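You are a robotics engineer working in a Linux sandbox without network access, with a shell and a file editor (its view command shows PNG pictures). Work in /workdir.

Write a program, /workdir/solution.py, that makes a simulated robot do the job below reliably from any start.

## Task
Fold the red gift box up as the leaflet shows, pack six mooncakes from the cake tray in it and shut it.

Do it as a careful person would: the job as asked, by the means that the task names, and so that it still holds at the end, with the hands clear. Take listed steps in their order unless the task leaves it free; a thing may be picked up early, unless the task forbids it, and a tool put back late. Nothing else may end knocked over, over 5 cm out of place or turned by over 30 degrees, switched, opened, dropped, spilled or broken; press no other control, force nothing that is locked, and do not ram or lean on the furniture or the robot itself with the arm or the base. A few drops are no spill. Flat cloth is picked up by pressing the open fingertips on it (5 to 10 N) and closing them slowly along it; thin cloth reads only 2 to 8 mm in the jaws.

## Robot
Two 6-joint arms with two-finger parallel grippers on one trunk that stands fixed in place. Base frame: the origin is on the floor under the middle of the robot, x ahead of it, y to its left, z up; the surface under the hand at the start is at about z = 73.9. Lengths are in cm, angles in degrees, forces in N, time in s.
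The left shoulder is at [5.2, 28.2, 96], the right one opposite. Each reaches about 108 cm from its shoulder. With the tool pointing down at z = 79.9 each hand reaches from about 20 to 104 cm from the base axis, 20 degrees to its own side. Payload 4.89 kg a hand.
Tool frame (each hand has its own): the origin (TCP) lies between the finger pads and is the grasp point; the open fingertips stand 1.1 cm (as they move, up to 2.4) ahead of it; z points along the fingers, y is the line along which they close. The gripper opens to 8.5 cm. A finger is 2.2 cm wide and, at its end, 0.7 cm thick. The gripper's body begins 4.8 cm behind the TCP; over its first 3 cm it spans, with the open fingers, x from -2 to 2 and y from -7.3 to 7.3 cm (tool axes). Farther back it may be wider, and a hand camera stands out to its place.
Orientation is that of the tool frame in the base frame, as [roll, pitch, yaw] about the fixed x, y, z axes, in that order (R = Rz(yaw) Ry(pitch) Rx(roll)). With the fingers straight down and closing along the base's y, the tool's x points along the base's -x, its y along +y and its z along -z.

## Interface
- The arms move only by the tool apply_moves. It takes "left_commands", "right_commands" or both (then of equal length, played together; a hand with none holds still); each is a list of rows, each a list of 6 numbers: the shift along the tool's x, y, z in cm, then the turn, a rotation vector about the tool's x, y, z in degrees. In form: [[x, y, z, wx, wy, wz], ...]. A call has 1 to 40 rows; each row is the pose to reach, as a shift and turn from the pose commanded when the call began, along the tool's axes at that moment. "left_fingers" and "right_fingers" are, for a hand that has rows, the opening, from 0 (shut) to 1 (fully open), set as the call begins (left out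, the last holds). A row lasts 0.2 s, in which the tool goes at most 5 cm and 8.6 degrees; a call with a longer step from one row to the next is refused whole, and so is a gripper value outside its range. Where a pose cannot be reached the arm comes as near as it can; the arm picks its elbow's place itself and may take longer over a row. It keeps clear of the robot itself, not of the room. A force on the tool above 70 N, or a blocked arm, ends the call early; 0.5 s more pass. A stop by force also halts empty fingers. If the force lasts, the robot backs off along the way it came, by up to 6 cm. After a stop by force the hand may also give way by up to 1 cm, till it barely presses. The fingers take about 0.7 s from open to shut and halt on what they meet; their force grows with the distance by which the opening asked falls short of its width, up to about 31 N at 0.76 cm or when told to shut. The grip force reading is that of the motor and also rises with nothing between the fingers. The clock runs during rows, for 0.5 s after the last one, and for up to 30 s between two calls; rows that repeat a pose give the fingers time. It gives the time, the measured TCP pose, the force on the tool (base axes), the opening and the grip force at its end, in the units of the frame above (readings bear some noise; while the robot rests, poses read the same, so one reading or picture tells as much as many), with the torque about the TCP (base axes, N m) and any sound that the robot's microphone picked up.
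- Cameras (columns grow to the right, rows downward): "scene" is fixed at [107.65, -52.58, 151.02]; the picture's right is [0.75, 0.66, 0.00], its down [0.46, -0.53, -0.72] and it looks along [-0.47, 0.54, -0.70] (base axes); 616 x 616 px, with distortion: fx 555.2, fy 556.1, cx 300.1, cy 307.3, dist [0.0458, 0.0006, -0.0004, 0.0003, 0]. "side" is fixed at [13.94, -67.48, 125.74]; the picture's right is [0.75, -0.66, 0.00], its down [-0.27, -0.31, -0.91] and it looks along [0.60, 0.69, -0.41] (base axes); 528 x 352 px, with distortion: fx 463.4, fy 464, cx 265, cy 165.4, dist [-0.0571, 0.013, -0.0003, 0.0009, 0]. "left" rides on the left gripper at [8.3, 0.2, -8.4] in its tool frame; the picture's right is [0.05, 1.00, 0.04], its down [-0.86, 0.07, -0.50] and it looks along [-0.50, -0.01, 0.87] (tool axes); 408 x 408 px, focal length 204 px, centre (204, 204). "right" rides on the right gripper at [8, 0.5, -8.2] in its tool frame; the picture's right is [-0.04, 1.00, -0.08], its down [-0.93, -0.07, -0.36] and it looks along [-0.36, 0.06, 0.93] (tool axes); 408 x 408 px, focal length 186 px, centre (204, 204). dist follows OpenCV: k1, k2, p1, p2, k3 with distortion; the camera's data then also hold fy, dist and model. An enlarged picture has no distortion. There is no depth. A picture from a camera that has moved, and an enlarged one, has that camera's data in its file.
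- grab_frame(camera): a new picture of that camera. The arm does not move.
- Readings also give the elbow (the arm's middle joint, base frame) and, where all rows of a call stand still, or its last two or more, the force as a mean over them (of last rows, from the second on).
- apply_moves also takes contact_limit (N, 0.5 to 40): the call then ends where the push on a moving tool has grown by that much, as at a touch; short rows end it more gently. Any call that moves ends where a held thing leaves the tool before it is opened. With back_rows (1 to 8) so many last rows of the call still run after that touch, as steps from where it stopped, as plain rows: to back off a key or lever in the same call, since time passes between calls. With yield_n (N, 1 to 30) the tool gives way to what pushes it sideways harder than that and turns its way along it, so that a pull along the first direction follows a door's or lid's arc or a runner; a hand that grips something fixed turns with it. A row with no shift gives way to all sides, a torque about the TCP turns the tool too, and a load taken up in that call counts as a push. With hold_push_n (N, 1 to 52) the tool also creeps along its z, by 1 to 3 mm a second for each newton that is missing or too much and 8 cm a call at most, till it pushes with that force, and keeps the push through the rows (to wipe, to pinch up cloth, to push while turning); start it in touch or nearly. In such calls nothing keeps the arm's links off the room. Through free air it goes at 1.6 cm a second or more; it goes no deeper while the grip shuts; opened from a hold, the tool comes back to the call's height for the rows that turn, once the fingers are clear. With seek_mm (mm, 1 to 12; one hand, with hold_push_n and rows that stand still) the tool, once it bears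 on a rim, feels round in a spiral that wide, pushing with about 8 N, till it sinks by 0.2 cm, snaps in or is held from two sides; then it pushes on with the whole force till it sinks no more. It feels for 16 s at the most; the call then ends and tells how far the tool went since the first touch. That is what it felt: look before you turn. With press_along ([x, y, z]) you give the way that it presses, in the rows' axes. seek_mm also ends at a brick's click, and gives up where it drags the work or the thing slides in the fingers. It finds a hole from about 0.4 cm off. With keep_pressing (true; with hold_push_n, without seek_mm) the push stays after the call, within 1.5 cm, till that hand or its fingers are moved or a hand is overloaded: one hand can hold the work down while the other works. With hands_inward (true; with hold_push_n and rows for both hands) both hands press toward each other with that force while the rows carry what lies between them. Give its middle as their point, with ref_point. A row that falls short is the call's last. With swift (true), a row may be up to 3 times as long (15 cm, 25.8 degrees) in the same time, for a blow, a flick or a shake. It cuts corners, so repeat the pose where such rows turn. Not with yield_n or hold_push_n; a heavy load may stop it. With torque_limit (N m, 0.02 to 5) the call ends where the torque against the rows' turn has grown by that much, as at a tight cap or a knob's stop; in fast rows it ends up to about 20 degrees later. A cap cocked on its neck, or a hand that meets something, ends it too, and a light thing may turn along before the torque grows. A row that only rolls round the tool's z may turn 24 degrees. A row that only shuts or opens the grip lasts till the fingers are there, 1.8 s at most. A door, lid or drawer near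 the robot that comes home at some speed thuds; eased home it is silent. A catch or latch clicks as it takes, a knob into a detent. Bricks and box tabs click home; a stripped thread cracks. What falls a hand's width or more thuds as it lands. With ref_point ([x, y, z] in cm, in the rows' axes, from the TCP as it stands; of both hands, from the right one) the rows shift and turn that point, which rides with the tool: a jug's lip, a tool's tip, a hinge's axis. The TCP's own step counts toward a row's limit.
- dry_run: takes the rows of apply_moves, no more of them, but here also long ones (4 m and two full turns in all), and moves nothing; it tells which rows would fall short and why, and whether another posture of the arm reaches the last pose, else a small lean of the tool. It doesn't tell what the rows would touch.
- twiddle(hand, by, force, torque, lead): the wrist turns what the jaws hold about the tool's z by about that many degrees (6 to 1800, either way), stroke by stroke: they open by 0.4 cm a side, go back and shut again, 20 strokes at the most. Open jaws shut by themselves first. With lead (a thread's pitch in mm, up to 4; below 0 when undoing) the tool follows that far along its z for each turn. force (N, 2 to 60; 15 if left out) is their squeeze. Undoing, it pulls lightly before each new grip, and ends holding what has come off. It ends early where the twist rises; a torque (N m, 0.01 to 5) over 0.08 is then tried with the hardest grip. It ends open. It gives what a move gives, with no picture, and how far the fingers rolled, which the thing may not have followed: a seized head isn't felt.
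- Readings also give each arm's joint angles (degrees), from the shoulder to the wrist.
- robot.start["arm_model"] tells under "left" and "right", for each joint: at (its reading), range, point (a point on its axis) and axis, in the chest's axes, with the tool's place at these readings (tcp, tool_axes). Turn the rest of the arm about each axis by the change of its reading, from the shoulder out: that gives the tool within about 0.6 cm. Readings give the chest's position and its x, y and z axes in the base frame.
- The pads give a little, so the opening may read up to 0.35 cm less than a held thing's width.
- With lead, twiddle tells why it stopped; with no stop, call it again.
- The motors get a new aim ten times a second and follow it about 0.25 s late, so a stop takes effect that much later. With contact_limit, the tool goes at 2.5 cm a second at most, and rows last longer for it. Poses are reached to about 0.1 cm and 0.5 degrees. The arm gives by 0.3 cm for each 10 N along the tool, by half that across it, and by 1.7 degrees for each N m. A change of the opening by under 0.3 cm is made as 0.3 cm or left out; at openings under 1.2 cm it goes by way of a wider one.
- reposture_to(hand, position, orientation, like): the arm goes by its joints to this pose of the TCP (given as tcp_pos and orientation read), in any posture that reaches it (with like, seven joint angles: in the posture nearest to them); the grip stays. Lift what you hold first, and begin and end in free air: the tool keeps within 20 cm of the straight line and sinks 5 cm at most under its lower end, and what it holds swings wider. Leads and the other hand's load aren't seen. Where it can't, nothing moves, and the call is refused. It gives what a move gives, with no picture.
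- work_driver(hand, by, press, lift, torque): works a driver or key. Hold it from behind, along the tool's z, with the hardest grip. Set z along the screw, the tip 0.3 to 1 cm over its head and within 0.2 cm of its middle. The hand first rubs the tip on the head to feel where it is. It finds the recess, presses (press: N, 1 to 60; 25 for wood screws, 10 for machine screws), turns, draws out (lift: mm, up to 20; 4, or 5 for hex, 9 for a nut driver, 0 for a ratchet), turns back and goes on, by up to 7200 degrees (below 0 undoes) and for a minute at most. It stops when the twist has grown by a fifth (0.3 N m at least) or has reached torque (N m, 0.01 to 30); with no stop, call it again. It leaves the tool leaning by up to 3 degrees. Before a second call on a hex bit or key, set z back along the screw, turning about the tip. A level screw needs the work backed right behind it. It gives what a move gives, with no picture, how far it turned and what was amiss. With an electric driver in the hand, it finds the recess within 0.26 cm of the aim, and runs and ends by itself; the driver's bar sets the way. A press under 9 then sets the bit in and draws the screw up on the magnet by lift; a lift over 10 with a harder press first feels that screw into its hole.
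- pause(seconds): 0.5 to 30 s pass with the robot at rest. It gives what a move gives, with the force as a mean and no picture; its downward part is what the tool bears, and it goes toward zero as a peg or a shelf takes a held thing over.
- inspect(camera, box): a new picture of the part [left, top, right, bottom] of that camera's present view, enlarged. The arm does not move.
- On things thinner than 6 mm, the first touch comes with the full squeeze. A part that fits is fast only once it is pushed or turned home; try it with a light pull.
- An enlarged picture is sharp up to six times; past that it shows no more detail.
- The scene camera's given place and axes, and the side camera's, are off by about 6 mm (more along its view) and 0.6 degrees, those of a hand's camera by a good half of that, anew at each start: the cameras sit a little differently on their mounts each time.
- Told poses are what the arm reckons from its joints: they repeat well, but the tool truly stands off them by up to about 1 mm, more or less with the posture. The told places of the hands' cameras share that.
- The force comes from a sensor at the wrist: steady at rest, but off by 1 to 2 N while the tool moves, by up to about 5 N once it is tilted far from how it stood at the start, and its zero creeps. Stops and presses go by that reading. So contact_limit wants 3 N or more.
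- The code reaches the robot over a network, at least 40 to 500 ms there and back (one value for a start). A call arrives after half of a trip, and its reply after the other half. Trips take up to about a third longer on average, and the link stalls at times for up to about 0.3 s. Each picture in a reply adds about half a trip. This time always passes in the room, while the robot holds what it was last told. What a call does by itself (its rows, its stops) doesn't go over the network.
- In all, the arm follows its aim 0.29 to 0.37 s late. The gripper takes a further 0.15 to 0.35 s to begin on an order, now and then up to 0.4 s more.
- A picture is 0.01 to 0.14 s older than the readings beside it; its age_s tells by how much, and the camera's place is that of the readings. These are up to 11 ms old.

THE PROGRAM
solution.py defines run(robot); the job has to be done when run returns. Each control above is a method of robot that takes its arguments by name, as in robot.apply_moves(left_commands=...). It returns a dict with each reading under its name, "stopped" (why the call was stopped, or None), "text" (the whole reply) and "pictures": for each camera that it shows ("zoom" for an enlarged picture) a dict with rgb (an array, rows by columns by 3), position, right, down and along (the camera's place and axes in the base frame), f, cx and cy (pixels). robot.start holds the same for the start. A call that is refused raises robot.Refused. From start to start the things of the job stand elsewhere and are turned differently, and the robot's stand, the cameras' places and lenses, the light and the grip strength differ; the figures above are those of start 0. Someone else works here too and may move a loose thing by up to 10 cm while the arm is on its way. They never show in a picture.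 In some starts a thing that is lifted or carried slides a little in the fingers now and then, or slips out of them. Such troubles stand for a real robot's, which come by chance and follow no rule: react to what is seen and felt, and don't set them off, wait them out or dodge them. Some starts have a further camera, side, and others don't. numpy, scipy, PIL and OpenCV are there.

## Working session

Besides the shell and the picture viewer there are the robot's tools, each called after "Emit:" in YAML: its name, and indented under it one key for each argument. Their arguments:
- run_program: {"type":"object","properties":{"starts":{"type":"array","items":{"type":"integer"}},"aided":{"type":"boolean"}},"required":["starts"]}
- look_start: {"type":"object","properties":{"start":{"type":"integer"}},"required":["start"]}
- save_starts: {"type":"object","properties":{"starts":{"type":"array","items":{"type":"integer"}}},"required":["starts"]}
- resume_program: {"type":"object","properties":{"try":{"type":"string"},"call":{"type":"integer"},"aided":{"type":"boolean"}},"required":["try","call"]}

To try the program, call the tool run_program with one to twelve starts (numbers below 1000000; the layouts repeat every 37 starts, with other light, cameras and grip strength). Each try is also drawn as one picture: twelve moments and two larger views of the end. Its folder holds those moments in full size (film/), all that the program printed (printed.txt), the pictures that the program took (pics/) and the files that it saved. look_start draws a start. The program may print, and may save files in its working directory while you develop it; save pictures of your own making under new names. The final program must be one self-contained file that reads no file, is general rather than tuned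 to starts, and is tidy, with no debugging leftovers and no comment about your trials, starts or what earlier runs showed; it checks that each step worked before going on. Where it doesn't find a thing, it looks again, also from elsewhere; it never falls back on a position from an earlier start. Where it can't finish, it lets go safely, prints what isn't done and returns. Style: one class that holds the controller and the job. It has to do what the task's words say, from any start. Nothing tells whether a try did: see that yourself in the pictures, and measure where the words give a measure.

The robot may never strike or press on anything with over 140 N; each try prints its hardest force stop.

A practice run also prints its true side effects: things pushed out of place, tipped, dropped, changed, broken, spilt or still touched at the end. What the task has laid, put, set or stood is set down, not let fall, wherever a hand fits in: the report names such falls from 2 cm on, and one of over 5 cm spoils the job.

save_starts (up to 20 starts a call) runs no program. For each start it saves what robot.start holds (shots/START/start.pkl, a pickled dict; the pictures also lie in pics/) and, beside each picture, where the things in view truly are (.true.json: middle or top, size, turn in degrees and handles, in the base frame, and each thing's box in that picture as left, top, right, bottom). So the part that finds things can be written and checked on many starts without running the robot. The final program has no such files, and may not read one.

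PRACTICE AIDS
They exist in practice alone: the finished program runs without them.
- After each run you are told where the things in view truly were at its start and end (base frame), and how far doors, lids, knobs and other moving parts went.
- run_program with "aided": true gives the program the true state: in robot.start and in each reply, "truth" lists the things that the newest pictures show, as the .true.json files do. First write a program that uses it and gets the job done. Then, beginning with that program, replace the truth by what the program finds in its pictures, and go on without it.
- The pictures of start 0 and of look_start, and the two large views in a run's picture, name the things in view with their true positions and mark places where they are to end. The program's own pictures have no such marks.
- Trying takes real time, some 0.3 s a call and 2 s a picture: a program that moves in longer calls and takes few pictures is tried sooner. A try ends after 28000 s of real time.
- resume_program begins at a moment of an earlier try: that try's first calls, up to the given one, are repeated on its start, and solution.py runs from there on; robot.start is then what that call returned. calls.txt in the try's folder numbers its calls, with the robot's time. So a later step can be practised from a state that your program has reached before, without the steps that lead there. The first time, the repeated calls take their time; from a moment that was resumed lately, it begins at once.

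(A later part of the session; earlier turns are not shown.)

Emit:
run_program:
  starts: [1,2,3,4,6,7,8,9,11,12,13,19]
  aided: true

```text
start 1: the program ran to its end; ended at 528 s after 335 calls; force stops 0; side effects: none; picture: runs/037_start1/film.png
truly, at the start (base frame, cm): red gift box middle [63.9, 12.1, 74.5], turned 30.0 degrees; mooncake middle [75.0, -33.7, 76.2], turned -1.0 degrees; red gift box inside top [63.9, 12.2, 74.6], turned 30.0 degrees; mooncake middle [73.7, -25.4, 76.2], turned 112.0 degrees; mooncake middle [73.6, -18.1, 76.2], turned -8.0 degrees; mooncake middle [69.0, -33.2, 76.2], turned -50.0 degrees; mooncake middle [67.4, -20.9, 76.2], turned 76.0 degrees; mooncake middle [66.4, -26.6, 76.2], turned 179.0 degrees; red gift box left back ear middle [48.5, 14.4, 74.5], turned to 0.0 degrees (shut 90.0, open 0.0); red gift box back wall middle [59.0, 20.6, 74.5], turned to -0.0 degrees (shut 90.0, open 0.0); red gift box left side middle [53.4, 6.0, 74.5], turned to 0.0 degrees (shut 90.0, open 0.0); red gift box left lid wing middle [44.3, 23.4, 74.5], turned to 0.0 degrees (shut 90.0, open 0.0); red gift box lid middle [54.2, 28.8, 74.5], turned to 0.0 degrees (shut 90.0, open 0.0); red gift box left front ear middle [58.4, -2.6, 74.5], turned to -0.0 degrees (shut 90.0, open 0.0); red gift box front wall middle [68.9, 3.7, 74.5], turned to -0.0 degrees (shut 90.0, open 0.0); red gift box right back ear middle [69.5, 26.7, 74.5], turned to 0.0 degrees (shut 90.0, open 0.0)
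truly, at the end (base frame, cm): red gift box middle [62.5, 12.2, 74.5], turned 20.0 degrees; mooncake middle [75.0, -33.7, 76.2], turned -1.0 degrees; red gift box inside top [62.5, 12.3, 74.6], turned 20.0 degrees; mooncake middle [73.7, -25.4, 76.2], turned 112.0 degrees; mooncake middle [73.6, -18.1, 76.2], turned -8.0 degrees; mooncake middle [69.0, -33.2, 76.2], turned -50.0 degrees; mooncake middle [67.4, -20.9, 76.2], turned 76.0 degrees; mooncake middle [66.4, -26.6, 76.2], turned 179.0 degrees; red gift box left lid wing middle [45.2, 26.8, 74.5], turned to -0.0 degrees (shut 90.0, open 0.0); red gift box right lid wing middle [66.4, 34.5, 74.5], turned to 0.1 degrees (shut 90.0, open 0.0); red gift box lid middle [55.9, 30.3, 74.5], turned to 0.0 degrees (shut 90.0, open 0.0); red gift box lid flap middle [52.8, 38.8, 74.5], turned to 0.0 degrees (shut 90.0, open 0.0); red gift box right back ear middle [66.6, 21.0, 77.1], turned to 92.6 degrees (shut 90.0, open 0.0); red gift box back wall middle [59.2, 21.4, 74.5], turned to -0.0 degrees (shut 90.0, open 0.0); red gift box left back ear middle [53.7, 16.3, 77.1], turned to 91.9 degrees (shut 90.0, open 0.0); red gift box right side middle [71.6, 15.5, 77.1], turned to 89.1 degrees (shut 90.0, open 0.0)
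truly, parts that move: red gift box left back ear turns from 90 (shut) to 0 (open) degrees: 0 at the start, -44.2 to 170 on the way, 91.9 at the end; red gift box back wall turns from 90 (shut) to 0 (open) degrees: -0 at the start, -0.6 to -0 on the way, -0 at the end; red gift box left side turns from 90 (shut) to 0 (open) degrees: 0 at the start, 0 to 156 on the way, 89.1 at the end; red gift box left lid wing turns from 90 (shut) to 0 (open) degrees: 0 at the start, 0 to 0 on the way, -0 at the end; red gift box lid turns from 90 (shut) to 0 (open) degrees: 0 at the start, 0 to 0 on the way, 0 at the end; red gift box left front ear turns from 90 (shut) to 0 (open) degrees: -0 at the start, -44.3 to 172 on the way, 89.6 at the end; red gift box front wall turns from 90 (shut) to 0 (open) degrees: -0 at the start, -0 to 90.4 on the way, 89.5 at the end; red gift box right back ear turns from 90 (shut) to 0 (open) degrees: 0 at the start, -41.8 to 171.7 on the way, 92.6 at the end
Not done, as the near wing did not stay folded. Still to fold: near wing, far wing, flap, back wall, lid. Cakes still to pack: 6.

start 2: the program ran to its end; ended at 614 s after 356 calls; force stops 0; side effects: none; picture: runs/037_start2/film.png
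truly, at the start (base frame, cm): red gift box middle [84.1, 27.7, 74.5], turned 30.0 degrees; mooncake middle [86.5, 0.0, 76.1], turned 180.0 degrees; red gift box inside top [84.1, 27.8, 74.6], turned 30.0 degrees; mooncake middle [90.5, -5.2, 76.1], turned 9.0 degrees; mooncake middle [75.0, -10.5, 76.1], turned 158.0 degrees; mooncake middle [84.8, -8.2, 76.1], turned 117.0 degrees; mooncake middle [81.2, -4.0, 76.1], turned -179.0 degrees; mooncake middle [80.7, -13.9, 76.1], turned 73.0 degrees; red gift box left back ear middle [68.7, 30.0, 74.5], turned to 0.0 degrees (shut 90.0, open 0.0); red gift box left side middle [73.6, 21.5, 74.5], turned to 0.0 degrees (shut 90.0, open 0.0); red gift box left lid wing middle [64.5, 38.9, 74.5], turned to 0.0 degrees (shut 90.0, open 0.0); red gift box left front ear middle [78.7, 13.0, 74.5], turned to -0.0 degrees (shut 90.0, open 0.0); red gift box back wall middle [79.2, 36.2, 74.5], turned to -0.0 degrees (shut 90.0, open 0.0); red gift box lid middle [74.4, 44.3, 74.5], turned to 0.0 degrees (shut 90.0, open 0.0); cake tray middle [82.3, -7.3, 74.9], turned -49.0 degrees; red gift box front wall middle [89.1, 19.2, 74.5], turned to -0.0 degrees (shut 90.0, open 0.0)
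truly, at the end (base frame, cm): red gift box middle [73.2, 15.6, 74.5], turned 17.0 degrees; mooncake middle [77.6, 19.8, 75.9], turned 9.0 degrees; red gift box inside top [73.2, 15.7, 74.6], turned 17.0 degrees; mooncake middle [79.1, 14.7, 75.9], turned 179.0 degrees; mooncake middle [72.4, 18.3, 75.9], turned 167.0 degrees; mooncake middle [73.9, 13.0, 75.9], turned 158.0 degrees; mooncake middle [67.2, 16.7, 75.9], turned 117.0 degrees; mooncake middle [68.8, 11.5, 75.9], turned 73.0 degrees; red gift box left front ear middle [68.9, 7.0, 77.2], turned to 89.6 degrees (shut 90.0, open 0.0); red gift box left back ear middle [64.6, 20.2, 77.2], turned to 91.2 degrees (shut 90.0, open 0.0); red gift box back wall middle [71.1, 22.6, 77.2], turned to 87.7 degrees (shut 90.0, open 0.0); red gift box left lid wing middle [64.4, 13.0, 78.0], turned to 91.3 degrees (shut 90.0, open 0.0); red gift box left side middle [64.0, 12.8, 77.2], turned to 89.3 degrees (shut 90.0, open 0.0); red gift box wall top middle [75.3, 8.9, 79.8], turned to 86.2 degrees (shut 90.0, open 0.0); cake tray middle [82.3, -7.3, 74.9], turned -49.0 degrees; red gift box front wall middle [75.4, 8.7, 77.2], turned to 89.5 degrees (shut 90.0, open 0.0)
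truly, parts that move: red gift box left back ear turns from 90 (shut) to 0 (open) degrees: 0 at the start, -45.5 to 171.1 on the way, 91.2 at the end; red gift box left side turns from 90 (shut) to 0 (open) degrees: 0 at the start, 0 to 156.3 on the way, 89.3 at the end; red gift box left lid wing turns from 90 (shut) to 0 (open) degrees: 0 at the start, 0 to 172 on the way, 91.3 at the end; red gift box left front ear turns from 90 (shut) to 0 (open) degrees: -0 at the start, -45.4 to 172 on the way, 89.6 at the end; red gift box back wall turns from 90 (shut) to 0 (open) degrees: -0 at the start, -0.1 to 90.5 on the way, 87.7 at the end; red gift box lid turns from 90 (shut) to 0 (open) degrees: 0 at the start, -0.3 to 90.3 on the way, 90.3 at the end; red gift box front wall turns from 90 (shut) to 0 (open) degrees: -0 at the start, -0 to 90.5 on the way, 89.5 at the end; red gift box right side turns from 90 (shut) to 0 (open) degrees: 0 at the start, 0 to 154.4 on the way, 89.2 at the end
The box is folded, packed with six mooncakes and shut.

start 3: the program ran to its end; ended at 696 s after 365 calls; force stops 0; side effects: none; picture: runs/037_start3/film.png
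truly, at the start (base frame, cm): red gift box middle [84.3, 23.2, 73.4], turned 21.0 degrees; mooncake middle [88.7, -12.9, 75.0], turned -16.0 degrees; red gift box inside top [84.3, 23.3, 73.5], turned 21.0 degrees; mooncake middle [91.7, -25.5, 75.0], turned -56.0 degrees; mooncake middle [86.8, -20.2, 75.0], turned 34.0 degrees; mooncake middle [94.5, -17.8, 75.0], turned 100.0 degrees; mooncake middle [99.2, -21.8, 75.0], turned -143.0 degrees; mooncake middle [82.7, -15.5, 75.0], turned 11.0 degrees; red gift box left side middle [72.9, 18.9, 73.4], turned to 0.0 degrees (shut 90.0, open 0.0); red gift box left back ear middle [69.5, 28.0, 73.4], turned to 0.0 degrees (shut 90.0, open 0.0); red gift box left front ear middle [76.5, 9.6, 73.4], turned to -0.0 degrees (shut 90.0, open 0.0); red gift box left lid wing middle [66.9, 37.6, 73.4], turned to 0.0 degrees (shut 90.0, open 0.0); red gift box back wall middle [80.9, 32.4, 73.4], turned to -0.0 degrees (shut 90.0, open 0.0); red gift box front wall middle [87.8, 14.0, 73.4], turned to -0.0 degrees (shut 90.0, open 0.0); red gift box lid middle [77.5, 41.2, 73.4], turned to 0.0 degrees (shut 90.0, open 0.0); red gift box wall top middle [88.8, 11.3, 73.4], turned to -0.0 degrees (shut 90.0, open 0.0)
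truly, at the end (base frame, cm): red gift box middle [76.0, 7.7, 73.4], turned -10.0 degrees; mooncake middle [81.7, 9.2, 74.8], turned -68.0 degrees; red gift box inside top [76.0, 7.8, 73.5], turned -10.0 degrees; mooncake middle [71.2, 11.1, 74.8], turned -157.0 degrees; mooncake middle [81.1, 3.7, 74.8], turned 12.0 degrees; mooncake middle [76.5, 10.2, 74.8], turned -15.0 degrees; mooncake middle [75.6, 4.7, 74.8], turned -25.0 degrees; mooncake middle [70.1, 5.8, 74.8], turned 5.0 degrees; red gift box left back ear middle [70.4, 15.6, 76.0], turned to 91.4 degrees (shut 90.0, open 0.0); red gift box left front ear middle [68.2, 1.9, 76.0], turned to 89.6 degrees (shut 90.0, open 0.0); red gift box wall top middle [74.8, 0.8, 78.6], turned to 86.1 degrees (shut 90.0, open 0.0); red gift box front wall middle [74.8, 0.5, 76.0], turned to 89.5 degrees (shut 90.0, open 0.0); red gift box lid flap middle [74.9, 1.4, 77.0], turned to 89.6 degrees (shut 90.0, open 0.0); red gift box inner wall middle [74.9, 1.0, 76.1], turned to 93.1 degrees (shut 90.0, open 0.0); red gift box left lid wing middle [67.0, 9.3, 76.9], turned to 91.8 degrees (shut 90.0, open 0.0); red gift box left side middle [66.5, 9.3, 76.0], turned to 89.2 degrees (shut 90.0, open 0.0)
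truly, parts that move: red gift box left side turns from 90 (shut) to 0 (open) degrees: 0 at the start, 0 to 156.1 on the way, 89.2 at the end; red gift box left back ear turns from 90 (shut) to 0 (open) degrees: 0 at the start, -44.3 to 171 on the way, 91.4 at the end; red gift box left front ear turns from 90 (shut) to 0 (open) degrees: -0 at the start, -44.4 to 170.7 on the way, 89.6 at the end; red gift box left lid wing turns from 90 (shut) to 0 (open) degrees: 0 at the start, 0 to 172 on the way, 91.8 at the end; red gift box back wall turns from 90 (shut) to 0 (open) degrees: -0 at the start, -0.4 to 90.5 on the way, 87.7 at the end; red gift box front wall turns from 90 (shut) to 0 (open) degrees: -0 at the start, -0 to 90.6 on the way, 89.5 at the end; red gift box lid turns from 90 (shut) to 0 (open) degrees: 0 at the start, -0.3 to 90 on the way, 90 at the end; red gift box wall top turns from 90 (shut) to 0 (open) degrees: -0 at the start, -0 to 89.3 on the way, 86.1 at the end
The box is folded, packed with six mooncakes and shut.

start 4: the program ran to its end; ended at 533 s after 326 calls; force stops 0; side effects: none; picture: runs/037_start4/film.png
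truly, at the start (base frame, cm): red gift box middle [76.4, 10.6, 74.0], turned -7.0 degrees; mooncake middle [78.3, -30.7, 75.4], turned 107.0 degrees; red gift box inside top [76.4, 10.7, 74.1], turned -7.0 degrees; mooncake middle [74.8, -20.7, 75.4], turned -78.0 degrees; mooncake middle [65.6, -37.3, 75.4], turned -170.0 degrees; mooncake middle [63.6, -29.1, 75.4], turned -137.0 degrees; mooncake middle [72.1, -31.8, 75.4], turned -68.0 degrees; mooncake middle [69.3, -26.6, 75.4], turned -62.0 degrees; red gift box left back ear middle [65.5, 21.7, 74.0], turned to 0.0 degrees (shut 90.0, open 0.0); red gift box left side middle [64.3, 12.0, 74.0], turned to 0.0 degrees (shut 90.0, open 0.0); red gift box back wall middle [77.6, 20.3, 74.0], turned to -0.0 degrees (shut 90.0, open 0.0); red gift box left lid wing middle [67.6, 31.4, 74.0], turned to 0.0 degrees (shut 90.0, open 0.0); red gift box lid middle [78.7, 29.7, 74.0], turned to 0.0 degrees (shut 90.0, open 0.0); red gift box left front ear middle [63.2, 2.2, 74.0], turned to -0.0 degrees (shut 90.0, open 0.0); red gift box front wall middle [75.3, 0.8, 74.0], turned to -0.0 degrees (shut 90.0, open 0.0); red gift box right back ear middle [89.7, 18.8, 74.0], turned to 0.0 degrees (shut 90.0, open 0.0)
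truly, at the end (base frame, cm): red gift box middle [71.2, 12.0, 74.0], turned -13.0 degrees; mooncake middle [78.3, -30.7, 75.4], turned 107.0 degrees; red gift box inside top [71.2, 12.1, 74.1], turned -13.0 degrees; mooncake middle [74.8, -20.7, 75.4], turned -78.0 degrees; mooncake middle [65.6, -37.3, 75.4], turned -170.0 degrees; mooncake middle [63.6, -29.1, 75.4], turned -137.0 degrees; mooncake middle [72.1, -31.8, 75.4], turned -68.0 degrees; mooncake middle [69.3, -26.6, 75.4], turned -62.0 degrees; red gift box wall top middle [69.6, 5.2, 79.2], turned to 73.9 degrees (shut 90.0, open 0.0); red gift box left front ear middle [63.0, 6.7, 76.6], turned to 89.7 degrees (shut 90.0, open 0.0); red gift box right front ear middle [76.1, 3.6, 76.6], turned to 89.7 degrees (shut 90.0, open 0.0); red gift box inner wall middle [69.6, 5.5, 76.7], turned to 103.8 degrees (shut 90.0, open 0.0); red gift box front wall middle [69.5, 4.9, 76.6], turned to 89.6 degrees (shut 90.0, open 0.0); red gift box right side middle [80.6, 9.8, 76.6], turned to 88.6 degrees (shut 90.0, open 0.0); red gift box left side middle [61.8, 14.2, 76.6], turned to 88.6 degrees (shut 90.0, open 0.0); red gift box right back ear middle [79.4, 17.1, 76.6], turned to 91.5 degrees (shut 90.0, open 0.0)
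truly, parts that move: red gift box left back ear turns from 90 (shut) to 0 (open) degrees: 0 at the start, -49.9 to 169.9 on the way, 90.9 at the end; red gift box left side turns from 90 (shut) to 0 (open) degrees: 0 at the start, 0 to 157.5 on the way, 88.6 at the end; red gift box back wall turns from 90 (shut) to 0 (open) degrees: -0 at the start, -0.1 to -0 on the way, 0 at the end; red gift box left lid wing turns from 90 (shut) to 0 (open) degrees: 0 at the start, 0 to 0.1 on the way, 0.1 at the end; red gift box lid turns from 90 (shut) to 0 (open) degrees: 0 at the start, 0 to 0.1 on the way, 0 at the end; red gift box left front ear turns from 90 (shut) to 0 (open) degrees: -0 at the start, -49.9 to 170.4 on the way, 89.7 at the end; red gift box front wall turns from 90 (shut) to 0 (open) degrees: -0 at the start, -0 to 90.6 on the way, 89.6 at the end; red gift box right back ear turns from 90 (shut) to 0 (open) degrees: 0 at the start, -35.7 to 170.2 on the way, 91.5 at the end
Not done, as the inner wall's tabs did not click home. Still to fold: inner wall, near wing, far wing, flap, back wall, lid. Cakes still to pack: 6.

start 6: the program ran to its end; ended at 705 s after 360 calls; force stops 0; side effects: none; picture: runs/037_start6/film.png
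truly, at the start (base frame, cm): red gift box middle [79.2, 1.7, 75.0], turned -28.0 degrees; mooncake middle [81.4, -42.6, 76.6], turned 15.0 degrees; red gift box inside top [79.3, 1.8, 75.1], turned -28.0 degrees; mooncake middle [65.7, -36.9, 76.6], turned 160.0 degrees; mooncake middle [80.4, -36.2, 76.6], turned 141.0 degrees; mooncake middle [72.7, -36.1, 76.6], turned 99.0 degrees; mooncake middle [65.0, -43.6, 76.6], turned 46.0 degrees; mooncake middle [72.2, -44.0, 76.6], turned 128.0 degrees; red gift box left front ear middle [63.8, -1.3, 75.0], turned to -0.0 degrees (shut 90.0, open 0.0); red gift box left side middle [68.5, 7.5, 75.0], turned to 0.0 degrees (shut 90.0, open 0.0); red gift box front wall middle [74.6, -7.0, 75.0], turned to -0.0 degrees (shut 90.0, open 0.0); red gift box wall top middle [73.3, -9.5, 75.0], turned to -0.0 degrees (shut 90.0, open 0.0); red gift box left back ear middle [73.1, 16.0, 75.0], turned to 0.0 degrees (shut 90.0, open 0.0); red gift box inner wall middle [71.9, -11.9, 75.0], turned to -0.0 degrees (shut 90.0, open 0.0); red gift box back wall middle [83.9, 10.3, 75.0], turned to -0.0 degrees (shut 90.0, open 0.0); red gift box left lid wing middle [78.6, 24.3, 75.0], turned to 0.0 degrees (shut 90.0, open 0.0)
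truly, at the end (base frame, cm): red gift box middle [74.2, -4.9, 75.0], turned 1.0 degrees; mooncake middle [79.7, -2.1, 76.4], turned 99.0 degrees; red gift box inside top [74.2, -4.8, 75.1], turned 1.0 degrees; mooncake middle [79.7, -7.5, 76.4], turned 144.0 degrees; mooncake middle [74.2, -2.1, 76.4], turned 160.0 degrees; mooncake middle [74.2, -7.7, 76.4], turned 15.0 degrees; mooncake middle [68.8, -2.2, 76.4], turned 127.0 degrees; mooncake middle [68.9, -7.7, 76.4], turned 45.0 degrees; cake tray middle [74.1, -40.7, 75.4], turned 90.0 degrees; red gift box left front ear middle [67.6, -12.0, 77.6], turned to 89.6 degrees (shut 90.0, open 0.0); red gift box left back ear middle [67.2, 1.9, 77.6], turned to 91.1 degrees (shut 90.0, open 0.0); red gift box wall top middle [74.3, -11.9, 80.2], turned to 89.8 degrees (shut 90.0, open 0.0); red gift box back wall middle [74.1, 2.4, 77.6], turned to 87.8 degrees (shut 90.0, open 0.0); red gift box front wall middle [74.3, -12.2, 77.6], turned to 89.5 degrees (shut 90.0, open 0.0); red gift box lid flap middle [74.3, -11.3, 78.3], turned to 88.9 degrees (shut 90.0, open 0.0); red gift box inner wall middle [74.3, -11.6, 77.6], turned to 89.4 degrees (shut 90.0, open 0.0)
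truly, parts that move: red gift box left front ear turns from 90 (shut) to 0 (open) degrees: -0 at the start, -41.5 to 171.1 on the way, 89.6 at the end; red gift box left side turns from 90 (shut) to 0 (open) degrees: 0 at the start, 0 to 155.3 on the way, 89.2 at the end; red gift box front wall turns from 90 (shut) to 0 (open) degrees: -0 at the start, -0 to 90.5 on the way, 89.5 at the end; red gift box wall top turns from 90 (shut) to 0 (open) degrees: -0 at the start, -0 to 101.9 on the way, 89.8 at the end; red gift box left back ear turns from 90 (shut) to 0 (open) degrees: 0 at the start, -41.4 to 170.9 on the way, 91.1 at the end; red gift box inner wall turns from 90 (shut) to 0 (open) degrees: -0 at the start, -0 to 98.9 on the way, 89.4 at the end; red gift box back wall turns from 90 (shut) to 0 (open) degrees: -0 at the start, -0.3 to 90.5 on the way, 87.8 at the end; red gift box left lid wing turns from 90 (shut) to 0 (open) degrees: 0 at the start, -0.3 to 172 on the way, 91.9 at the end
The box is folded, packed with six mooncakes and shut.

start 7: the program ran to its end; ended at 542 s after 338 calls; force stops 0; side effects: none; picture: runs/037_start7/film.png
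truly, at the start (base frame, cm): red gift box middle [71.1, 2.0, 74.3], turned -8.0 degrees; mooncake middle [69.7, -29.0, 75.8], turned -53.0 degrees; red gift box inside top [71.1, 2.1, 74.4], turned -8.0 degrees; mooncake middle [85.1, -31.2, 75.8], turned -117.0 degrees; mooncake middle [78.3, -34.1, 75.8], turned 17.0 degrees; mooncake middle [82.4, -24.2, 75.8], turned -141.0 degrees; mooncake middle [71.1, -37.3, 75.8], turned -59.0 degrees; mooncake middle [75.7, -27.4, 75.8], turned 89.0 degrees; red gift box left side middle [59.0, 3.8, 74.3], turned to 0.0 degrees (shut 90.0, open 0.0); red gift box left back ear middle [60.5, 13.4, 74.3], turned to 0.0 degrees (shut 90.0, open 0.0); red gift box left front ear middle [57.6, -6.0, 74.3], turned to -0.0 degrees (shut 90.0, open 0.0); red gift box back wall middle [72.6, 11.7, 74.3], turned to -0.0 degrees (shut 90.0, open 0.0); red gift box left lid wing middle [62.9, 23.0, 74.3], turned to 0.0 degrees (shut 90.0, open 0.0); red gift box front wall middle [69.7, -7.8, 74.3], turned to -0.0 degrees (shut 90.0, open 0.0); red gift box wall top middle [69.2, -10.6, 74.3], turned to -0.0 degrees (shut 90.0, open 0.0); red gift box lid middle [73.9, 21.0, 74.3], turned to 0.0 degrees (shut 90.0, open 0.0)
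truly, at the end (base frame, cm): red gift box middle [72.5, -1.5, 74.3], turned -9.0 degrees; mooncake middle [78.2, 0.3, 75.7], turned -141.0 degrees; red gift box inside top [72.6, -1.4, 74.4], turned -9.0 degrees; mooncake middle [77.6, -5.1, 75.7], turned 89.0 degrees; mooncake middle [73.0, 1.1, 75.7], turned -53.0 degrees; mooncake middle [72.2, -4.4, 75.7], turned -117.0 degrees; mooncake middle [67.7, 2.0, 75.7], turned 17.0 degrees; mooncake middle [66.9, -3.6, 75.7], turned -59.0 degrees; red gift box left back ear middle [66.8, 6.4, 76.9], turned to 90.4 degrees (shut 90.0, open 0.0); cake tray middle [77.8, -30.3, 74.7], turned 110.0 degrees; red gift box left front ear middle [64.9, -7.4, 76.9], turned to 89.6 degrees (shut 90.0, open 0.0); red gift box wall top middle [71.5, -8.4, 79.5], turned to 86.5 degrees (shut 90.0, open 0.0); red gift box front wall middle [71.5, -8.6, 76.9], turned to 89.5 degrees (shut 90.0, open 0.0); red gift box lid flap middle [71.6, -7.8, 78.0], turned to 90.0 degrees (shut 90.0, open 0.0); red gift box inner wall middle [71.5, -8.1, 77.0], turned to 92.7 degrees (shut 90.0, open 0.0); red gift box left lid wing middle [63.4, 0.0, 77.9], turned to 90.4 degrees (shut 90.0, open 0.0)
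truly, parts that move: red gift box left side turns from 90 (shut) to 0 (open) degrees: 0 at the start, 0 to 155.7 on the way, 89.2 at the end; red gift box left back ear turns from 90 (shut) to 0 (open) degrees: 0 at the start, -43.3 to 171.4 on the way, 90.4 at the end; red gift box left front ear turns from 90 (shut) to 0 (open) degrees: -0 at the start, -43.3 to 171.8 on the way, 89.6 at the end; red gift box back wall turns from 90 (shut) to 0 (open) degrees: -0 at the start, -0.2 to 90.5 on the way, 87.6 at the end; red gift box left lid wing turns from 90 (shut) to 0 (open) degrees: 0 at the start, 0 to 172 on the way, 90.4 at the end; red gift box front wall turns from 90 (shut) to 0 (open) degrees: -0 at the start, -0 to 90.1 on the way, 89.5 at the end; red gift box wall top turns from 90 (shut) to 0 (open) degrees: -0 at the start, -0 to 92.3 on the way, 86.5 at the end; red gift box lid turns from 90 (shut) to 0 (open) degrees: 0 at the start, -0.2 to 89.4 on the way, 89.4 at the end
The box is folded, packed with six mooncakes and shut.

start 8: the program ran to its end; ended at 718 s after 406 calls; force stops 0; side effects: none; picture: runs/037_start8/film.png
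truly, at the start (base frame, cm): red gift box middle [66.8, 36.0, 73.8], turned 38.0 degrees; mooncake middle [74.1, 3.1, 75.4], turned 17.0 degrees; red gift box inside top [66.8, 36.1, 73.9], turned 38.0 degrees; mooncake middle [70.8, -5.1, 75.4], turned 92.0 degrees; mooncake middle [66.9, 7.2, 75.4], turned 125.0 degrees; mooncake middle [77.7, -5.4, 75.4], turned 113.0 degrees; mooncake middle [73.2, 11.0, 75.4], turned -46.0 degrees; mooncake middle [67.9, 0.6, 75.4], turned 102.0 degrees; cake tray middle [71.6, 1.7, 74.2], turned -164.0 degrees; red gift box left back ear middle [51.2, 36.2, 73.8], turned to 0.0 degrees (shut 90.0, open 0.0); red gift box back wall middle [60.8, 43.8, 73.8], turned to -0.0 degrees (shut 90.0, open 0.0); red gift box left side middle [57.2, 28.5, 73.8], turned to 0.0 degrees (shut 90.0, open 0.0); red gift box left lid wing middle [45.9, 44.6, 73.8], turned to 0.0 degrees (shut 90.0, open 0.0); red gift box lid middle [55.0, 51.2, 73.8], turned to -0.0 degrees (shut 90.0, open 0.0); red gift box left front ear middle [63.3, 20.7, 73.8], turned to -0.0 degrees (shut 90.0, open 0.0); red gift box front wall middle [72.9, 28.3, 73.8], turned to -0.0 degrees (shut 90.0, open 0.0)
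truly, at the end (base frame, cm): red gift box middle [65.4, 23.8, 73.8], turned 31.0 degrees; mooncake middle [68.8, 29.0, 75.2], turned -45.0 degrees; red gift box inside top [65.4, 23.9, 73.9], turned 31.0 degrees; mooncake middle [71.5, 24.2, 75.2], turned 124.0 degrees; mooncake middle [64.4, 26.3, 75.2], turned 17.0 degrees; mooncake middle [67.1, 21.5, 75.2], turned 105.0 degrees; mooncake middle [59.4, 23.3, 75.2], turned 91.0 degrees; mooncake middle [62.9, 18.8, 75.2], turned 113.0 degrees; red gift box left front ear middle [63.2, 14.4, 76.4], turned to 89.6 degrees (shut 90.0, open 0.0); red gift box left lid wing middle [57.5, 19.2, 77.4], turned to 91.3 degrees (shut 90.0, open 0.0); red gift box left side middle [57.2, 18.9, 76.4], turned to 89.5 degrees (shut 90.0, open 0.0); cake tray middle [71.6, 1.7, 74.2], turned -164.0 degrees; red gift box back wall middle [61.7, 30.1, 76.4], turned to 87.7 degrees (shut 90.0, open 0.0); red gift box left back ear middle [56.0, 26.3, 76.4], turned to 91.2 degrees (shut 90.0, open 0.0); red gift box wall top middle [69.0, 17.8, 79.0], turned to 91.1 degrees (shut 90.0, open 0.0); red gift box lid flap middle [68.7, 18.4, 77.5], turned to 90.1 degrees (shut 90.0, open 0.0)
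truly, parts that move: red gift box left back ear turns from 90 (shut) to 0 (open) degrees: 0 at the start, -50 to 171.5 on the way, 91.2 at the end; red gift box back wall turns from 90 (shut) to 0 (open) degrees: -0 at the start, -0.2 to 90.5 on the way, 87.7 at the end; red gift box left side turns from 90 (shut) to 0 (open) degrees: 0 at the start, 0 to 157.4 on the way, 89.5 at the end; red gift box left lid wing turns from 90 (shut) to 0 (open) degrees: 0 at the start, -0.1 to 172 on the way, 91.3 at the end; red gift box lid turns from 90 (shut) to 0 (open) degrees: -0 at the start, -0.5 to 89.3 on the way, 89.3 at the end; red gift box left front ear turns from 90 (shut) to 0 (open) degrees: -0 at the start, -50 to 170.6 on the way, 89.6 at the end; red gift box front wall turns from 90 (shut) to 0 (open) degrees: -0 at the start, -0 to 90.5 on the way, 89.5 at the end; red gift box right side turns from 90 (shut) to 0 (open) degrees: 0 at the start, 0 to 155.1 on the way, 89.5 at the end
The box is folded, packed with six mooncakes and shut.

start 9: the program ran to its end; ended at 737 s after 341 calls; force stops 0; side effects: none; picture: runs/037_start9/film.png
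truly, at the start (base frame, cm): red gift box middle [71.4, -17.3, 74.0], turned -10.0 degrees; mooncake middle [69.2, -39.9, 75.7], turned -98.0 degrees; red gift box inside top [71.5, -17.2, 74.1], turned -10.0 degrees; mooncake middle [69.1, -46.7, 75.6], turned 73.0 degrees; mooncake middle [82.8, -43.9, 75.7], turned 155.0 degrees; mooncake middle [80.8, -51.4, 75.6], turned 60.0 degrees; mooncake middle [74.7, -47.0, 75.6], turned 39.0 degrees; mooncake middle [76.0, -41.1, 75.7], turned -155.0 degrees; red gift box left back ear middle [61.1, -5.6, 74.0], turned to 0.0 degrees (shut 90.0, open 0.0); red gift box left lid wing middle [63.6, 3.9, 74.0], turned to 0.0 degrees (shut 90.0, open 0.0); red gift box left side middle [59.4, -15.2, 74.0], turned to -0.0 degrees (shut 90.0, open 0.0); red gift box back wall middle [73.1, -7.6, 74.0], turned to 0.0 degrees (shut 90.0, open 0.0); red gift box lid middle [74.7, 1.7, 74.0], turned to 0.0 degrees (shut 90.0, open 0.0); red gift box left front ear middle [57.8, -25.0, 74.0], turned to -0.0 degrees (shut 90.0, open 0.0); red gift box lid flap middle [76.2, 10.6, 74.0], turned to 0.0 degrees (shut 90.0, open 0.0); red gift box front wall middle [69.8, -27.0, 74.0], turned to -0.0 degrees (shut 90.0, open 0.0)
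truly, at the end (base frame, cm): red gift box middle [68.6, -11.4, 74.0], turned -11.0 degrees; mooncake middle [74.4, -9.8, 75.4], turned -100.0 degrees; red gift box inside top [68.6, -11.3, 74.1], turned -11.0 degrees; mooncake middle [73.6, -15.2, 75.4], turned -155.0 degrees; mooncake middle [69.2, -8.9, 75.4], turned 74.0 degrees; mooncake middle [68.3, -14.2, 75.4], turned 153.0 degrees; mooncake middle [63.9, -7.9, 75.4], turned 42.0 degrees; mooncake middle [62.9, -13.2, 75.4], turned 59.0 degrees; red gift box left back ear middle [63.1, -3.5, 76.6], turned to 92.2 degrees (shut 90.0, open 0.0); red gift box left front ear middle [60.7, -17.1, 76.6], turned to 89.6 degrees (shut 90.0, open 0.0); red gift box wall top middle [67.3, -18.3, 79.2], turned to 90.5 degrees (shut 90.0, open 0.0); cake tray middle [76.1, -44.9, 74.3], turned 70.0 degrees; red gift box front wall middle [67.3, -18.6, 76.6], turned to 89.5 degrees (shut 90.0, open 0.0); red gift box lid flap middle [67.4, -17.7, 77.5], turned to 89.6 degrees (shut 90.0, open 0.0); red gift box left lid wing middle [59.6, -9.7, 77.4], turned to 91.9 degrees (shut 90.0, open 0.0); red gift box inner wall middle [67.4, -18.1, 76.6], turned to 88.7 degrees (shut 90.0, open 0.0)
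truly, parts that move: red gift box left back ear turns from 90 (shut) to 0 (open) degrees: 0 at the start, -45 to 170.2 on the way, 92.2 at the end; red gift box left lid wing turns from 90 (shut) to 0 (open) degrees: 0 at the start, 0 to 172 on the way, 91.9 at the end; red gift box left side turns from 90 (shut) to 0 (open) degrees: -0 at the start, -0 to 156.1 on the way, 89.2 at the end; red gift box back wall turns from 90 (shut) to 0 (open) degrees: 0 at the start, -0.1 to 90.6 on the way, 87.8 at the end; red gift box lid turns from 90 (shut) to 0 (open) degrees: 0 at the start, -0.3 to 89.9 on the way, 89.9 at the end; red gift box left front ear turns from 90 (shut) to 0 (open) degrees: -0 at the start, -45.1 to 171.8 on the way, 89.6 at the end; red gift box lid flap turns from 90 (shut) to 0 (open) degrees: 0 at the start, 0 to 157 on the way, 89.6 at the end; red gift box front wall turns from 90 (shut) to 0 (open) degrees: -0 at the start, -0 to 90.5 on the way, 89.5 at the end
The box is folded, packed with six mooncakes and shut.

start 11: the program ran to its end; ended at 743 s after 437 calls; force stops 0; side effects: none; picture: runs/037_start11/film.png
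truly, at the start (base frame, cm): red gift box middle [75.2, 16.1, 75.0], turned -12.0 degrees; mooncake middle [87.6, -27.7, 76.7], turned -164.0 degrees; red gift box inside top [75.2, 16.2, 75.1], turned -12.0 degrees; mooncake middle [83.3, -19.9, 76.7], turned 35.0 degrees; mooncake middle [80.6, -25.5, 76.7], turned -76.0 degrees; mooncake middle [89.2, -19.1, 76.7], turned 76.0 degrees; mooncake middle [75.7, -16.1, 76.7], turned 82.0 degrees; mooncake middle [74.1, -22.2, 76.7], turned -125.0 degrees; red gift box left side middle [63.2, 18.6, 75.0], turned to 0.0 degrees (shut 90.0, open 0.0); red gift box left front ear middle [61.2, 8.9, 75.0], turned to -0.0 degrees (shut 90.0, open 0.0); red gift box left back ear middle [65.2, 28.1, 75.0], turned to 0.0 degrees (shut 90.0, open 0.0); red gift box front wall middle [73.2, 6.4, 75.0], turned to -0.0 degrees (shut 90.0, open 0.0); red gift box back wall middle [77.2, 25.7, 75.0], turned to -0.0 degrees (shut 90.0, open 0.0); red gift box wall top middle [72.6, 3.7, 75.0], turned to -0.0 degrees (shut 90.0, open 0.0); red gift box inner wall middle [72.0, 0.9, 75.0], turned to -0.0 degrees (shut 90.0, open 0.0); red gift box left lid wing middle [68.2, 37.6, 75.0], turned to 0.0 degrees (shut 90.0, open 0.0)
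truly, at the end (base frame, cm): red gift box middle [72.1, 17.0, 75.0], turned -10.0 degrees; mooncake middle [87.6, -27.7, 76.7], turned -164.0 degrees; red gift box inside top [72.2, 17.1, 75.1], turned -10.0 degrees; mooncake middle [83.3, -19.9, 76.7], turned 35.0 degrees; mooncake middle [80.6, -25.5, 76.7], turned -76.0 degrees; mooncake middle [89.2, -19.1, 76.7], turned 76.0 degrees; mooncake middle [75.7, -16.1, 76.7], turned 82.0 degrees; mooncake middle [74.1, -22.2, 76.7], turned -125.0 degrees; red gift box wall top middle [70.9, 10.1, 80.2], turned to 90.5 degrees (shut 90.0, open 0.0); red gift box front wall middle [70.9, 9.8, 77.6], turned to 89.5 degrees (shut 90.0, open 0.0); red gift box inner wall middle [71.0, 10.3, 77.6], turned to 88.7 degrees (shut 90.0, open 0.0); red gift box lid flap middle [76.6, 43.0, 77.2], turned to 82.5 degrees (shut 90.0, open 0.0); red gift box left front ear middle [64.3, 11.2, 77.6], turned to 89.6 degrees (shut 90.0, open 0.0); red gift box right front ear middle [77.5, 8.9, 77.6], turned to 89.6 degrees (shut 90.0, open 0.0); red gift box lid middle [75.4, 36.0, 75.0], turned to 0.0 degrees (shut 90.0, open 0.0); red gift box left lid wing middle [66.4, 37.9, 77.0], turned to 91.2 degrees (shut 90.0, open 0.0)
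truly, parts that move: red gift box left side turns from 90 (shut) to 0 (open) degrees: 0 at the start, 0 to 155.9 on the way, 89.3 at the end; red gift box left front ear turns from 90 (shut) to 0 (open) degrees: -0 at the start, -44 to 172 on the way, 89.6 at the end; red gift box left back ear turns from 90 (shut) to 0 (open) degrees: 0 at the start, -44 to 170 on the way, 91.2 at the end; red gift box front wall turns from 90 (shut) to 0 (open) degrees: -0 at the start, -0 to 90.5 on the way, 89.5 at the end; red gift box back wall turns from 90 (shut) to 0 (open) degrees: -0 at the start, -0.1 to -0 on the way, -0 at the end; red gift box wall top turns from 90 (shut) to 0 (open) degrees: -0 at the start, -0 to 102.4 on the way, 90.5 at the end; red gift box inner wall turns from 90 (shut) to 0 (open) degrees: -0 at the start, -0 to 102.2 on the way, 88.7 at the end; red gift box left lid wing turns from 90 (shut) to 0 (open) degrees: 0 at the start, 0 to 172 on the way, 91.2 at the end
Not done, as a hand met something on its way down. Still to fold: back wall, lid. Cakes still to pack: 6.

start 12: the program ran to its end; ended at 680 s after 404 calls; force stops 0; side effects: none; picture: runs/037_start12/film.png
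truly, at the start (base frame, cm): red gift box middle [75.9, 6.8, 74.3], turned -37.0 degrees; mooncake middle [75.3, -14.0, 76.0], turned -93.0 degrees; red gift box inside top [76.0, 6.9, 74.4], turned -37.0 degrees; mooncake middle [69.9, -18.5, 76.0], turned 143.0 degrees; mooncake middle [76.6, -22.0, 75.9], turned 101.0 degrees; mooncake middle [80.4, -27.9, 75.9], turned 27.0 degrees; mooncake middle [87.0, -22.6, 75.9], turned -157.0 degrees; mooncake middle [81.9, -18.0, 75.9], turned -141.0 degrees; red gift box left side middle [66.2, 14.2, 74.3], turned to -0.0 degrees (shut 90.0, open 0.0); red gift box left back ear middle [72.1, 21.9, 74.3], turned to 0.0 degrees (shut 90.0, open 0.0); red gift box left front ear middle [60.3, 6.3, 74.3], turned to -0.0 degrees (shut 90.0, open 0.0); red gift box left lid wing middle [78.8, 29.2, 74.3], turned to 0.0 degrees (shut 90.0, open 0.0); cake tray middle [77.9, -20.3, 74.8], turned -140.0 degrees; red gift box back wall middle [81.9, 14.6, 74.3], turned to -0.0 degrees (shut 90.0, open 0.0); red gift box front wall middle [70.0, -1.0, 74.3], turned to -0.0 degrees (shut 90.0, open 0.0); red gift box wall top middle [68.3, -3.3, 74.3], turned to -0.0 degrees (shut 90.0, open 0.0)
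truly, at the end (base frame, cm): red gift box middle [72.2, 13.9, 74.3], turned -8.0 degrees; mooncake middle [75.3, -14.0, 75.8], turned -93.0 degrees; red gift box inside top [72.2, 14.0, 74.4], turned -8.0 degrees; mooncake middle [69.9, -18.5, 75.8], turned 142.0 degrees; mooncake middle [76.6, -21.9, 75.8], turned 101.0 degrees; mooncake middle [80.4, -27.9, 75.8], turned 27.0 degrees; mooncake middle [87.0, -22.6, 75.8], turned -157.0 degrees; mooncake middle [81.9, -18.0, 75.8], turned -141.0 degrees; red gift box lid middle [74.9, 33.0, 74.3], turned to 0.0 degrees (shut 90.0, open 0.0); red gift box left lid wing middle [63.7, 34.9, 74.3], turned to 0.4 degrees (shut 90.0, open 0.0); red gift box right lid wing middle [86.1, 31.8, 74.3], turned to 0.3 degrees (shut 90.0, open 0.0); red gift box back wall middle [73.6, 23.7, 74.3], turned to -0.0 degrees (shut 90.0, open 0.0); red gift box lid flap middle [76.1, 42.0, 74.3], turned to 0.0 degrees (shut 90.0, open 0.0); red gift box right back ear middle [80.0, 19.7, 76.9], turned to 93.4 degrees (shut 90.0, open 0.0); red gift box left back ear middle [66.4, 21.6, 76.9], turned to 93.0 degrees (shut 90.0, open 0.0); red gift box right side middle [81.8, 12.6, 76.9], turned to 89.2 degrees (shut 90.0, open 0.0)
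truly, parts that move: red gift box left side turns from 90 (shut) to 0 (open) degrees: -0 at the start, -0 to 157 on the way, 89.2 at the end; red gift box left back ear turns from 90 (shut) to 0 (open) degrees: 0 at the start, -48.3 to 170.9 on the way, 93 at the end; red gift box left front ear turns from 90 (shut) to 0 (open) degrees: -0 at the start, -48.4 to 171.3 on the way, 89.6 at the end; red gift box left lid wing turns from 90 (shut) to 0 (open) degrees: 0 at the start, 0 to 0.4 on the way, 0.4 at the end; red gift box back wall turns from 90 (shut) to 0 (open) degrees: -0 at the start, -0.1 to 0.1 on the way, -0 at the end; red gift box front wall turns from 90 (shut) to 0 (open) degrees: -0 at the start, -0.1 to 90.5 on the way, 89.5 at the end; red gift box wall top turns from 90 (shut) to 0 (open) degrees: -0 at the start, -0 to 101.9 on the way, 88.6 at the end; red gift box right side turns from 90 (shut) to 0 (open) degrees: -0.1 at the start, -0.1 to 153.6 on the way, 89.2 at the end
Not done, as the near wing did not stay folded. Still to fold: near wing, far wing, flap, back wall, lid. Cakes still to pack: 6.

start 13: the program ran to its end; ended at 640 s after 364 calls; force stops 0; side effects: none; picture: runs/037_start13/film.png
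truly, at the start (base frame, cm): red gift box middle [70.9, 13.2, 74.7], turned -22.0 degrees; mooncake middle [83.4, -36.5, 76.3], turned -46.0 degrees; red gift box inside top [71.0, 13.3, 74.8], turned -22.0 degrees; mooncake middle [66.5, -26.6, 76.3], turned 130.0 degrees; mooncake middle [77.4, -38.9, 76.3], turned 105.0 degrees; mooncake middle [73.7, -33.1, 76.3], turned 100.0 degrees; mooncake middle [79.7, -28.7, 76.3], turned -40.0 degrees; mooncake middle [73.4, -24.0, 76.3], turned -12.0 degrees; red gift box front wall middle [67.3, 4.1, 74.7], turned to -0.0 degrees (shut 90.0, open 0.0); red gift box wall top middle [66.2, 1.5, 74.7], turned to -0.0 degrees (shut 90.0, open 0.0); red gift box left front ear middle [55.9, 8.6, 74.7], turned to -0.0 degrees (shut 90.0, open 0.0); red gift box inner wall middle [65.2, -1.1, 74.7], turned to -0.0 degrees (shut 90.0, open 0.0); red gift box left side middle [59.6, 17.8, 74.7], turned to -0.0 degrees (shut 90.0, open 0.0); red gift box right front ear middle [78.5, -0.5, 74.7], turned to -0.0 degrees (shut 90.0, open 0.0); red gift box back wall middle [74.6, 22.3, 74.7], turned to -0.0 degrees (shut 90.0, open 0.0); red gift box right side middle [82.3, 8.7, 74.7], turned to 0.0 degrees (shut 90.0, open 0.0)
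truly, at the end (base frame, cm): red gift box middle [70.0, 12.9, 74.7], turned -2.0 degrees; mooncake middle [75.4, 15.2, 76.1], turned -11.0 degrees; red gift box inside top [70.0, 13.0, 74.8], turned -2.0 degrees; mooncake middle [75.3, 9.9, 76.1], turned 130.0 degrees; mooncake middle [70.1, 15.5, 76.1], turned -39.0 degrees; mooncake middle [70.0, 10.1, 76.1], turned 100.0 degrees; mooncake middle [64.8, 15.9, 76.1], turned 15.0 degrees; mooncake middle [64.5, 10.5, 76.1], turned -163.0 degrees; red gift box left back ear middle [63.4, 20.0, 77.3], turned to 90.4 degrees (shut 90.0, open 0.0); red gift box left front ear middle [63.0, 6.1, 77.3], turned to 89.6 degrees (shut 90.0, open 0.0); red gift box wall top middle [69.7, 5.8, 79.9], turned to 86.9 degrees (shut 90.0, open 0.0); red gift box front wall middle [69.7, 5.6, 77.3], turned to 89.5 degrees (shut 90.0, open 0.0); cake tray middle [75.5, -31.2, 75.1], turned 34.0 degrees; red gift box back wall middle [70.2, 20.1, 77.3], turned to 89.6 degrees (shut 90.0, open 0.0); red gift box inner wall middle [69.8, 6.1, 77.4], turned to 92.2 degrees (shut 90.0, open 0.0); red gift box lid flap middle [69.8, 6.4, 77.7], turned to 89.5 degrees (shut 90.0, open 0.0)
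truly, parts that move: red gift box front wall turns from 90 (shut) to 0 (open) degrees: -0 at the start, -0 to 90.4 on the way, 89.5 at the end; red gift box wall top turns from 90 (shut) to 0 (open) degrees: -0 at the start, -0 to 100.9 on the way, 86.9 at the end; red gift box left front ear turns from 90 (shut) to 0 (open) degrees: -0 at the start, -46.5 to 171.5 on the way, 89.6 at the end; red gift box inner wall turns from 90 (shut) to 0 (open) degrees: -0 at the start, -0 to 106.6 on the way, 92.2 at the end; red gift box left side turns from 90 (shut) to 0 (open) degrees: -0 at the start, -0 to 156.6 on the way, 89.1 at the end; red gift box right front ear turns from 90 (shut) to 0 (open) degrees: -0 at the start, -35.7 to 170.9 on the way, 89.6 at the end; red gift box back wall turns from 90 (shut) to 0 (open) degrees: -0 at the start, -0.2 to 90.5 on the way, 89.6 at the end; red gift box right side turns from 90 (shut) to 0 (open) degrees: 0 at the start, 0 to 153.7 on the way, 89.1 at the end
The box is folded, packed with six mooncakes and shut.

start 19: the program ran to its end; ended at 577 s after 339 calls; force stops 0; side effects: none; picture: runs/037_start19/film.png
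truly, at the start (base frame, cm): red gift box middle [60.8, 37.6, 74.4], turned 19.0 degrees; mooncake middle [86.3, 9.8, 76.0], turned 66.0 degrees; red gift box inside top [60.7, 37.7, 74.5], turned 19.0 degrees; mooncake middle [76.1, 7.6, 76.0], turned -97.0 degrees; mooncake middle [80.3, 14.6, 76.0], turned -38.0 degrees; mooncake middle [80.9, 4.5, 76.0], turned -170.0 degrees; mooncake middle [76.0, 1.4, 76.0], turned 34.0 degrees; mooncake middle [70.6, 3.7, 76.0], turned -119.0 degrees; red gift box back wall middle [57.6, 46.9, 74.4], turned to -0.0 degrees (shut 90.0, open 0.0); red gift box front wall middle [64.0, 28.3, 74.4], turned to -0.0 degrees (shut 90.0, open 0.0); red gift box left side middle [49.2, 33.6, 74.4], turned to -0.0 degrees (shut 90.0, open 0.0); red gift box right side middle [72.3, 41.5, 74.4], turned to 0.0 degrees (shut 90.0, open 0.0); red gift box wall top middle [64.9, 25.6, 74.4], turned to -0.0 degrees (shut 90.0, open 0.0); red gift box left back ear middle [46.1, 42.8, 74.4], turned to 0.0 degrees (shut 90.0, open 0.0); red gift box right back ear middle [69.1, 50.7, 74.4], turned to 0.0 degrees (shut 90.0, open 0.0); red gift box left front ear middle [52.5, 24.3, 74.4], turned to -0.0 degrees (shut 90.0, open 0.0)
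truly, at the end (base frame, cm): red gift box middle [62.0, 24.8, 74.4], turned 18.0 degrees; mooncake middle [66.4, 29.0, 75.8], turned 66.0 degrees; red gift box inside top [62.0, 24.9, 74.5], turned 18.0 degrees; mooncake middle [68.1, 23.8, 75.8], turned -41.0 degrees; mooncake middle [61.2, 27.2, 75.8], turned -127.0 degrees; mooncake middle [62.9, 22.0, 75.8], turned -89.0 degrees; mooncake middle [56.0, 25.6, 75.8], turned 34.0 degrees; mooncake middle [57.8, 20.2, 75.8], turned -170.0 degrees; red gift box left front ear middle [57.9, 16.1, 77.0], turned to 89.6 degrees (shut 90.0, open 0.0); red gift box left back ear middle [53.4, 29.2, 77.0], turned to 90.8 degrees (shut 90.0, open 0.0); red gift box left lid wing middle [53.2, 22.1, 77.8], turned to 91.0 degrees (shut 90.0, open 0.0); red gift box left side middle [52.9, 21.8, 77.0], turned to 89.6 degrees (shut 90.0, open 0.0); red gift box back wall middle [59.7, 31.8, 77.0], turned to 87.7 degrees (shut 90.0, open 0.0); red gift box wall top middle [64.2, 18.2, 79.6], turned to 93.6 degrees (shut 90.0, open 0.0); red gift box front wall middle [64.3, 18.0, 77.0], turned to 89.5 degrees (shut 90.0, open 0.0); red gift box lid flap middle [64.0, 18.8, 77.8], turned to 89.0 degrees (shut 90.0, open 0.0)
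truly, parts that move: red gift box back wall turns from 90 (shut) to 0 (open) degrees: -0 at the start, -0.3 to 90.5 on the way, 87.7 at the end; red gift box front wall turns from 90 (shut) to 0 (open) degrees: -0 at the start, -0 to 90.5 on the way, 89.5 at the end; red gift box left side turns from 90 (shut) to 0 (open) degrees: -0 at the start, -0 to 156.4 on the way, 89.6 at the end; red gift box right side turns from 90 (shut) to 0 (open) degrees: 0 at the start, 0 to 155 on the way, 89.6 at the end; red gift box wall top turns from 90 (shut) to 0 (open) degrees: -0 at the start, -0 to 101.9 on the way, 93.6 at the end; red gift box left back ear turns from 90 (shut) to 0 (open) degrees: 0 at the start, -45.7 to 170.7 on the way, 90.8 at the end; red gift box right back ear turns from 90 (shut) to 0 (open) degrees: 0 at the start, -40.7 to 170 on the way, 91.7 at the end; red gift box left front ear turns from 90 (shut) to 0 (open) degrees: -0 at the start, -45.8 to 169.8 on the way, 89.6 at the end
The box is folded, packed with six mooncakes and shut.
```

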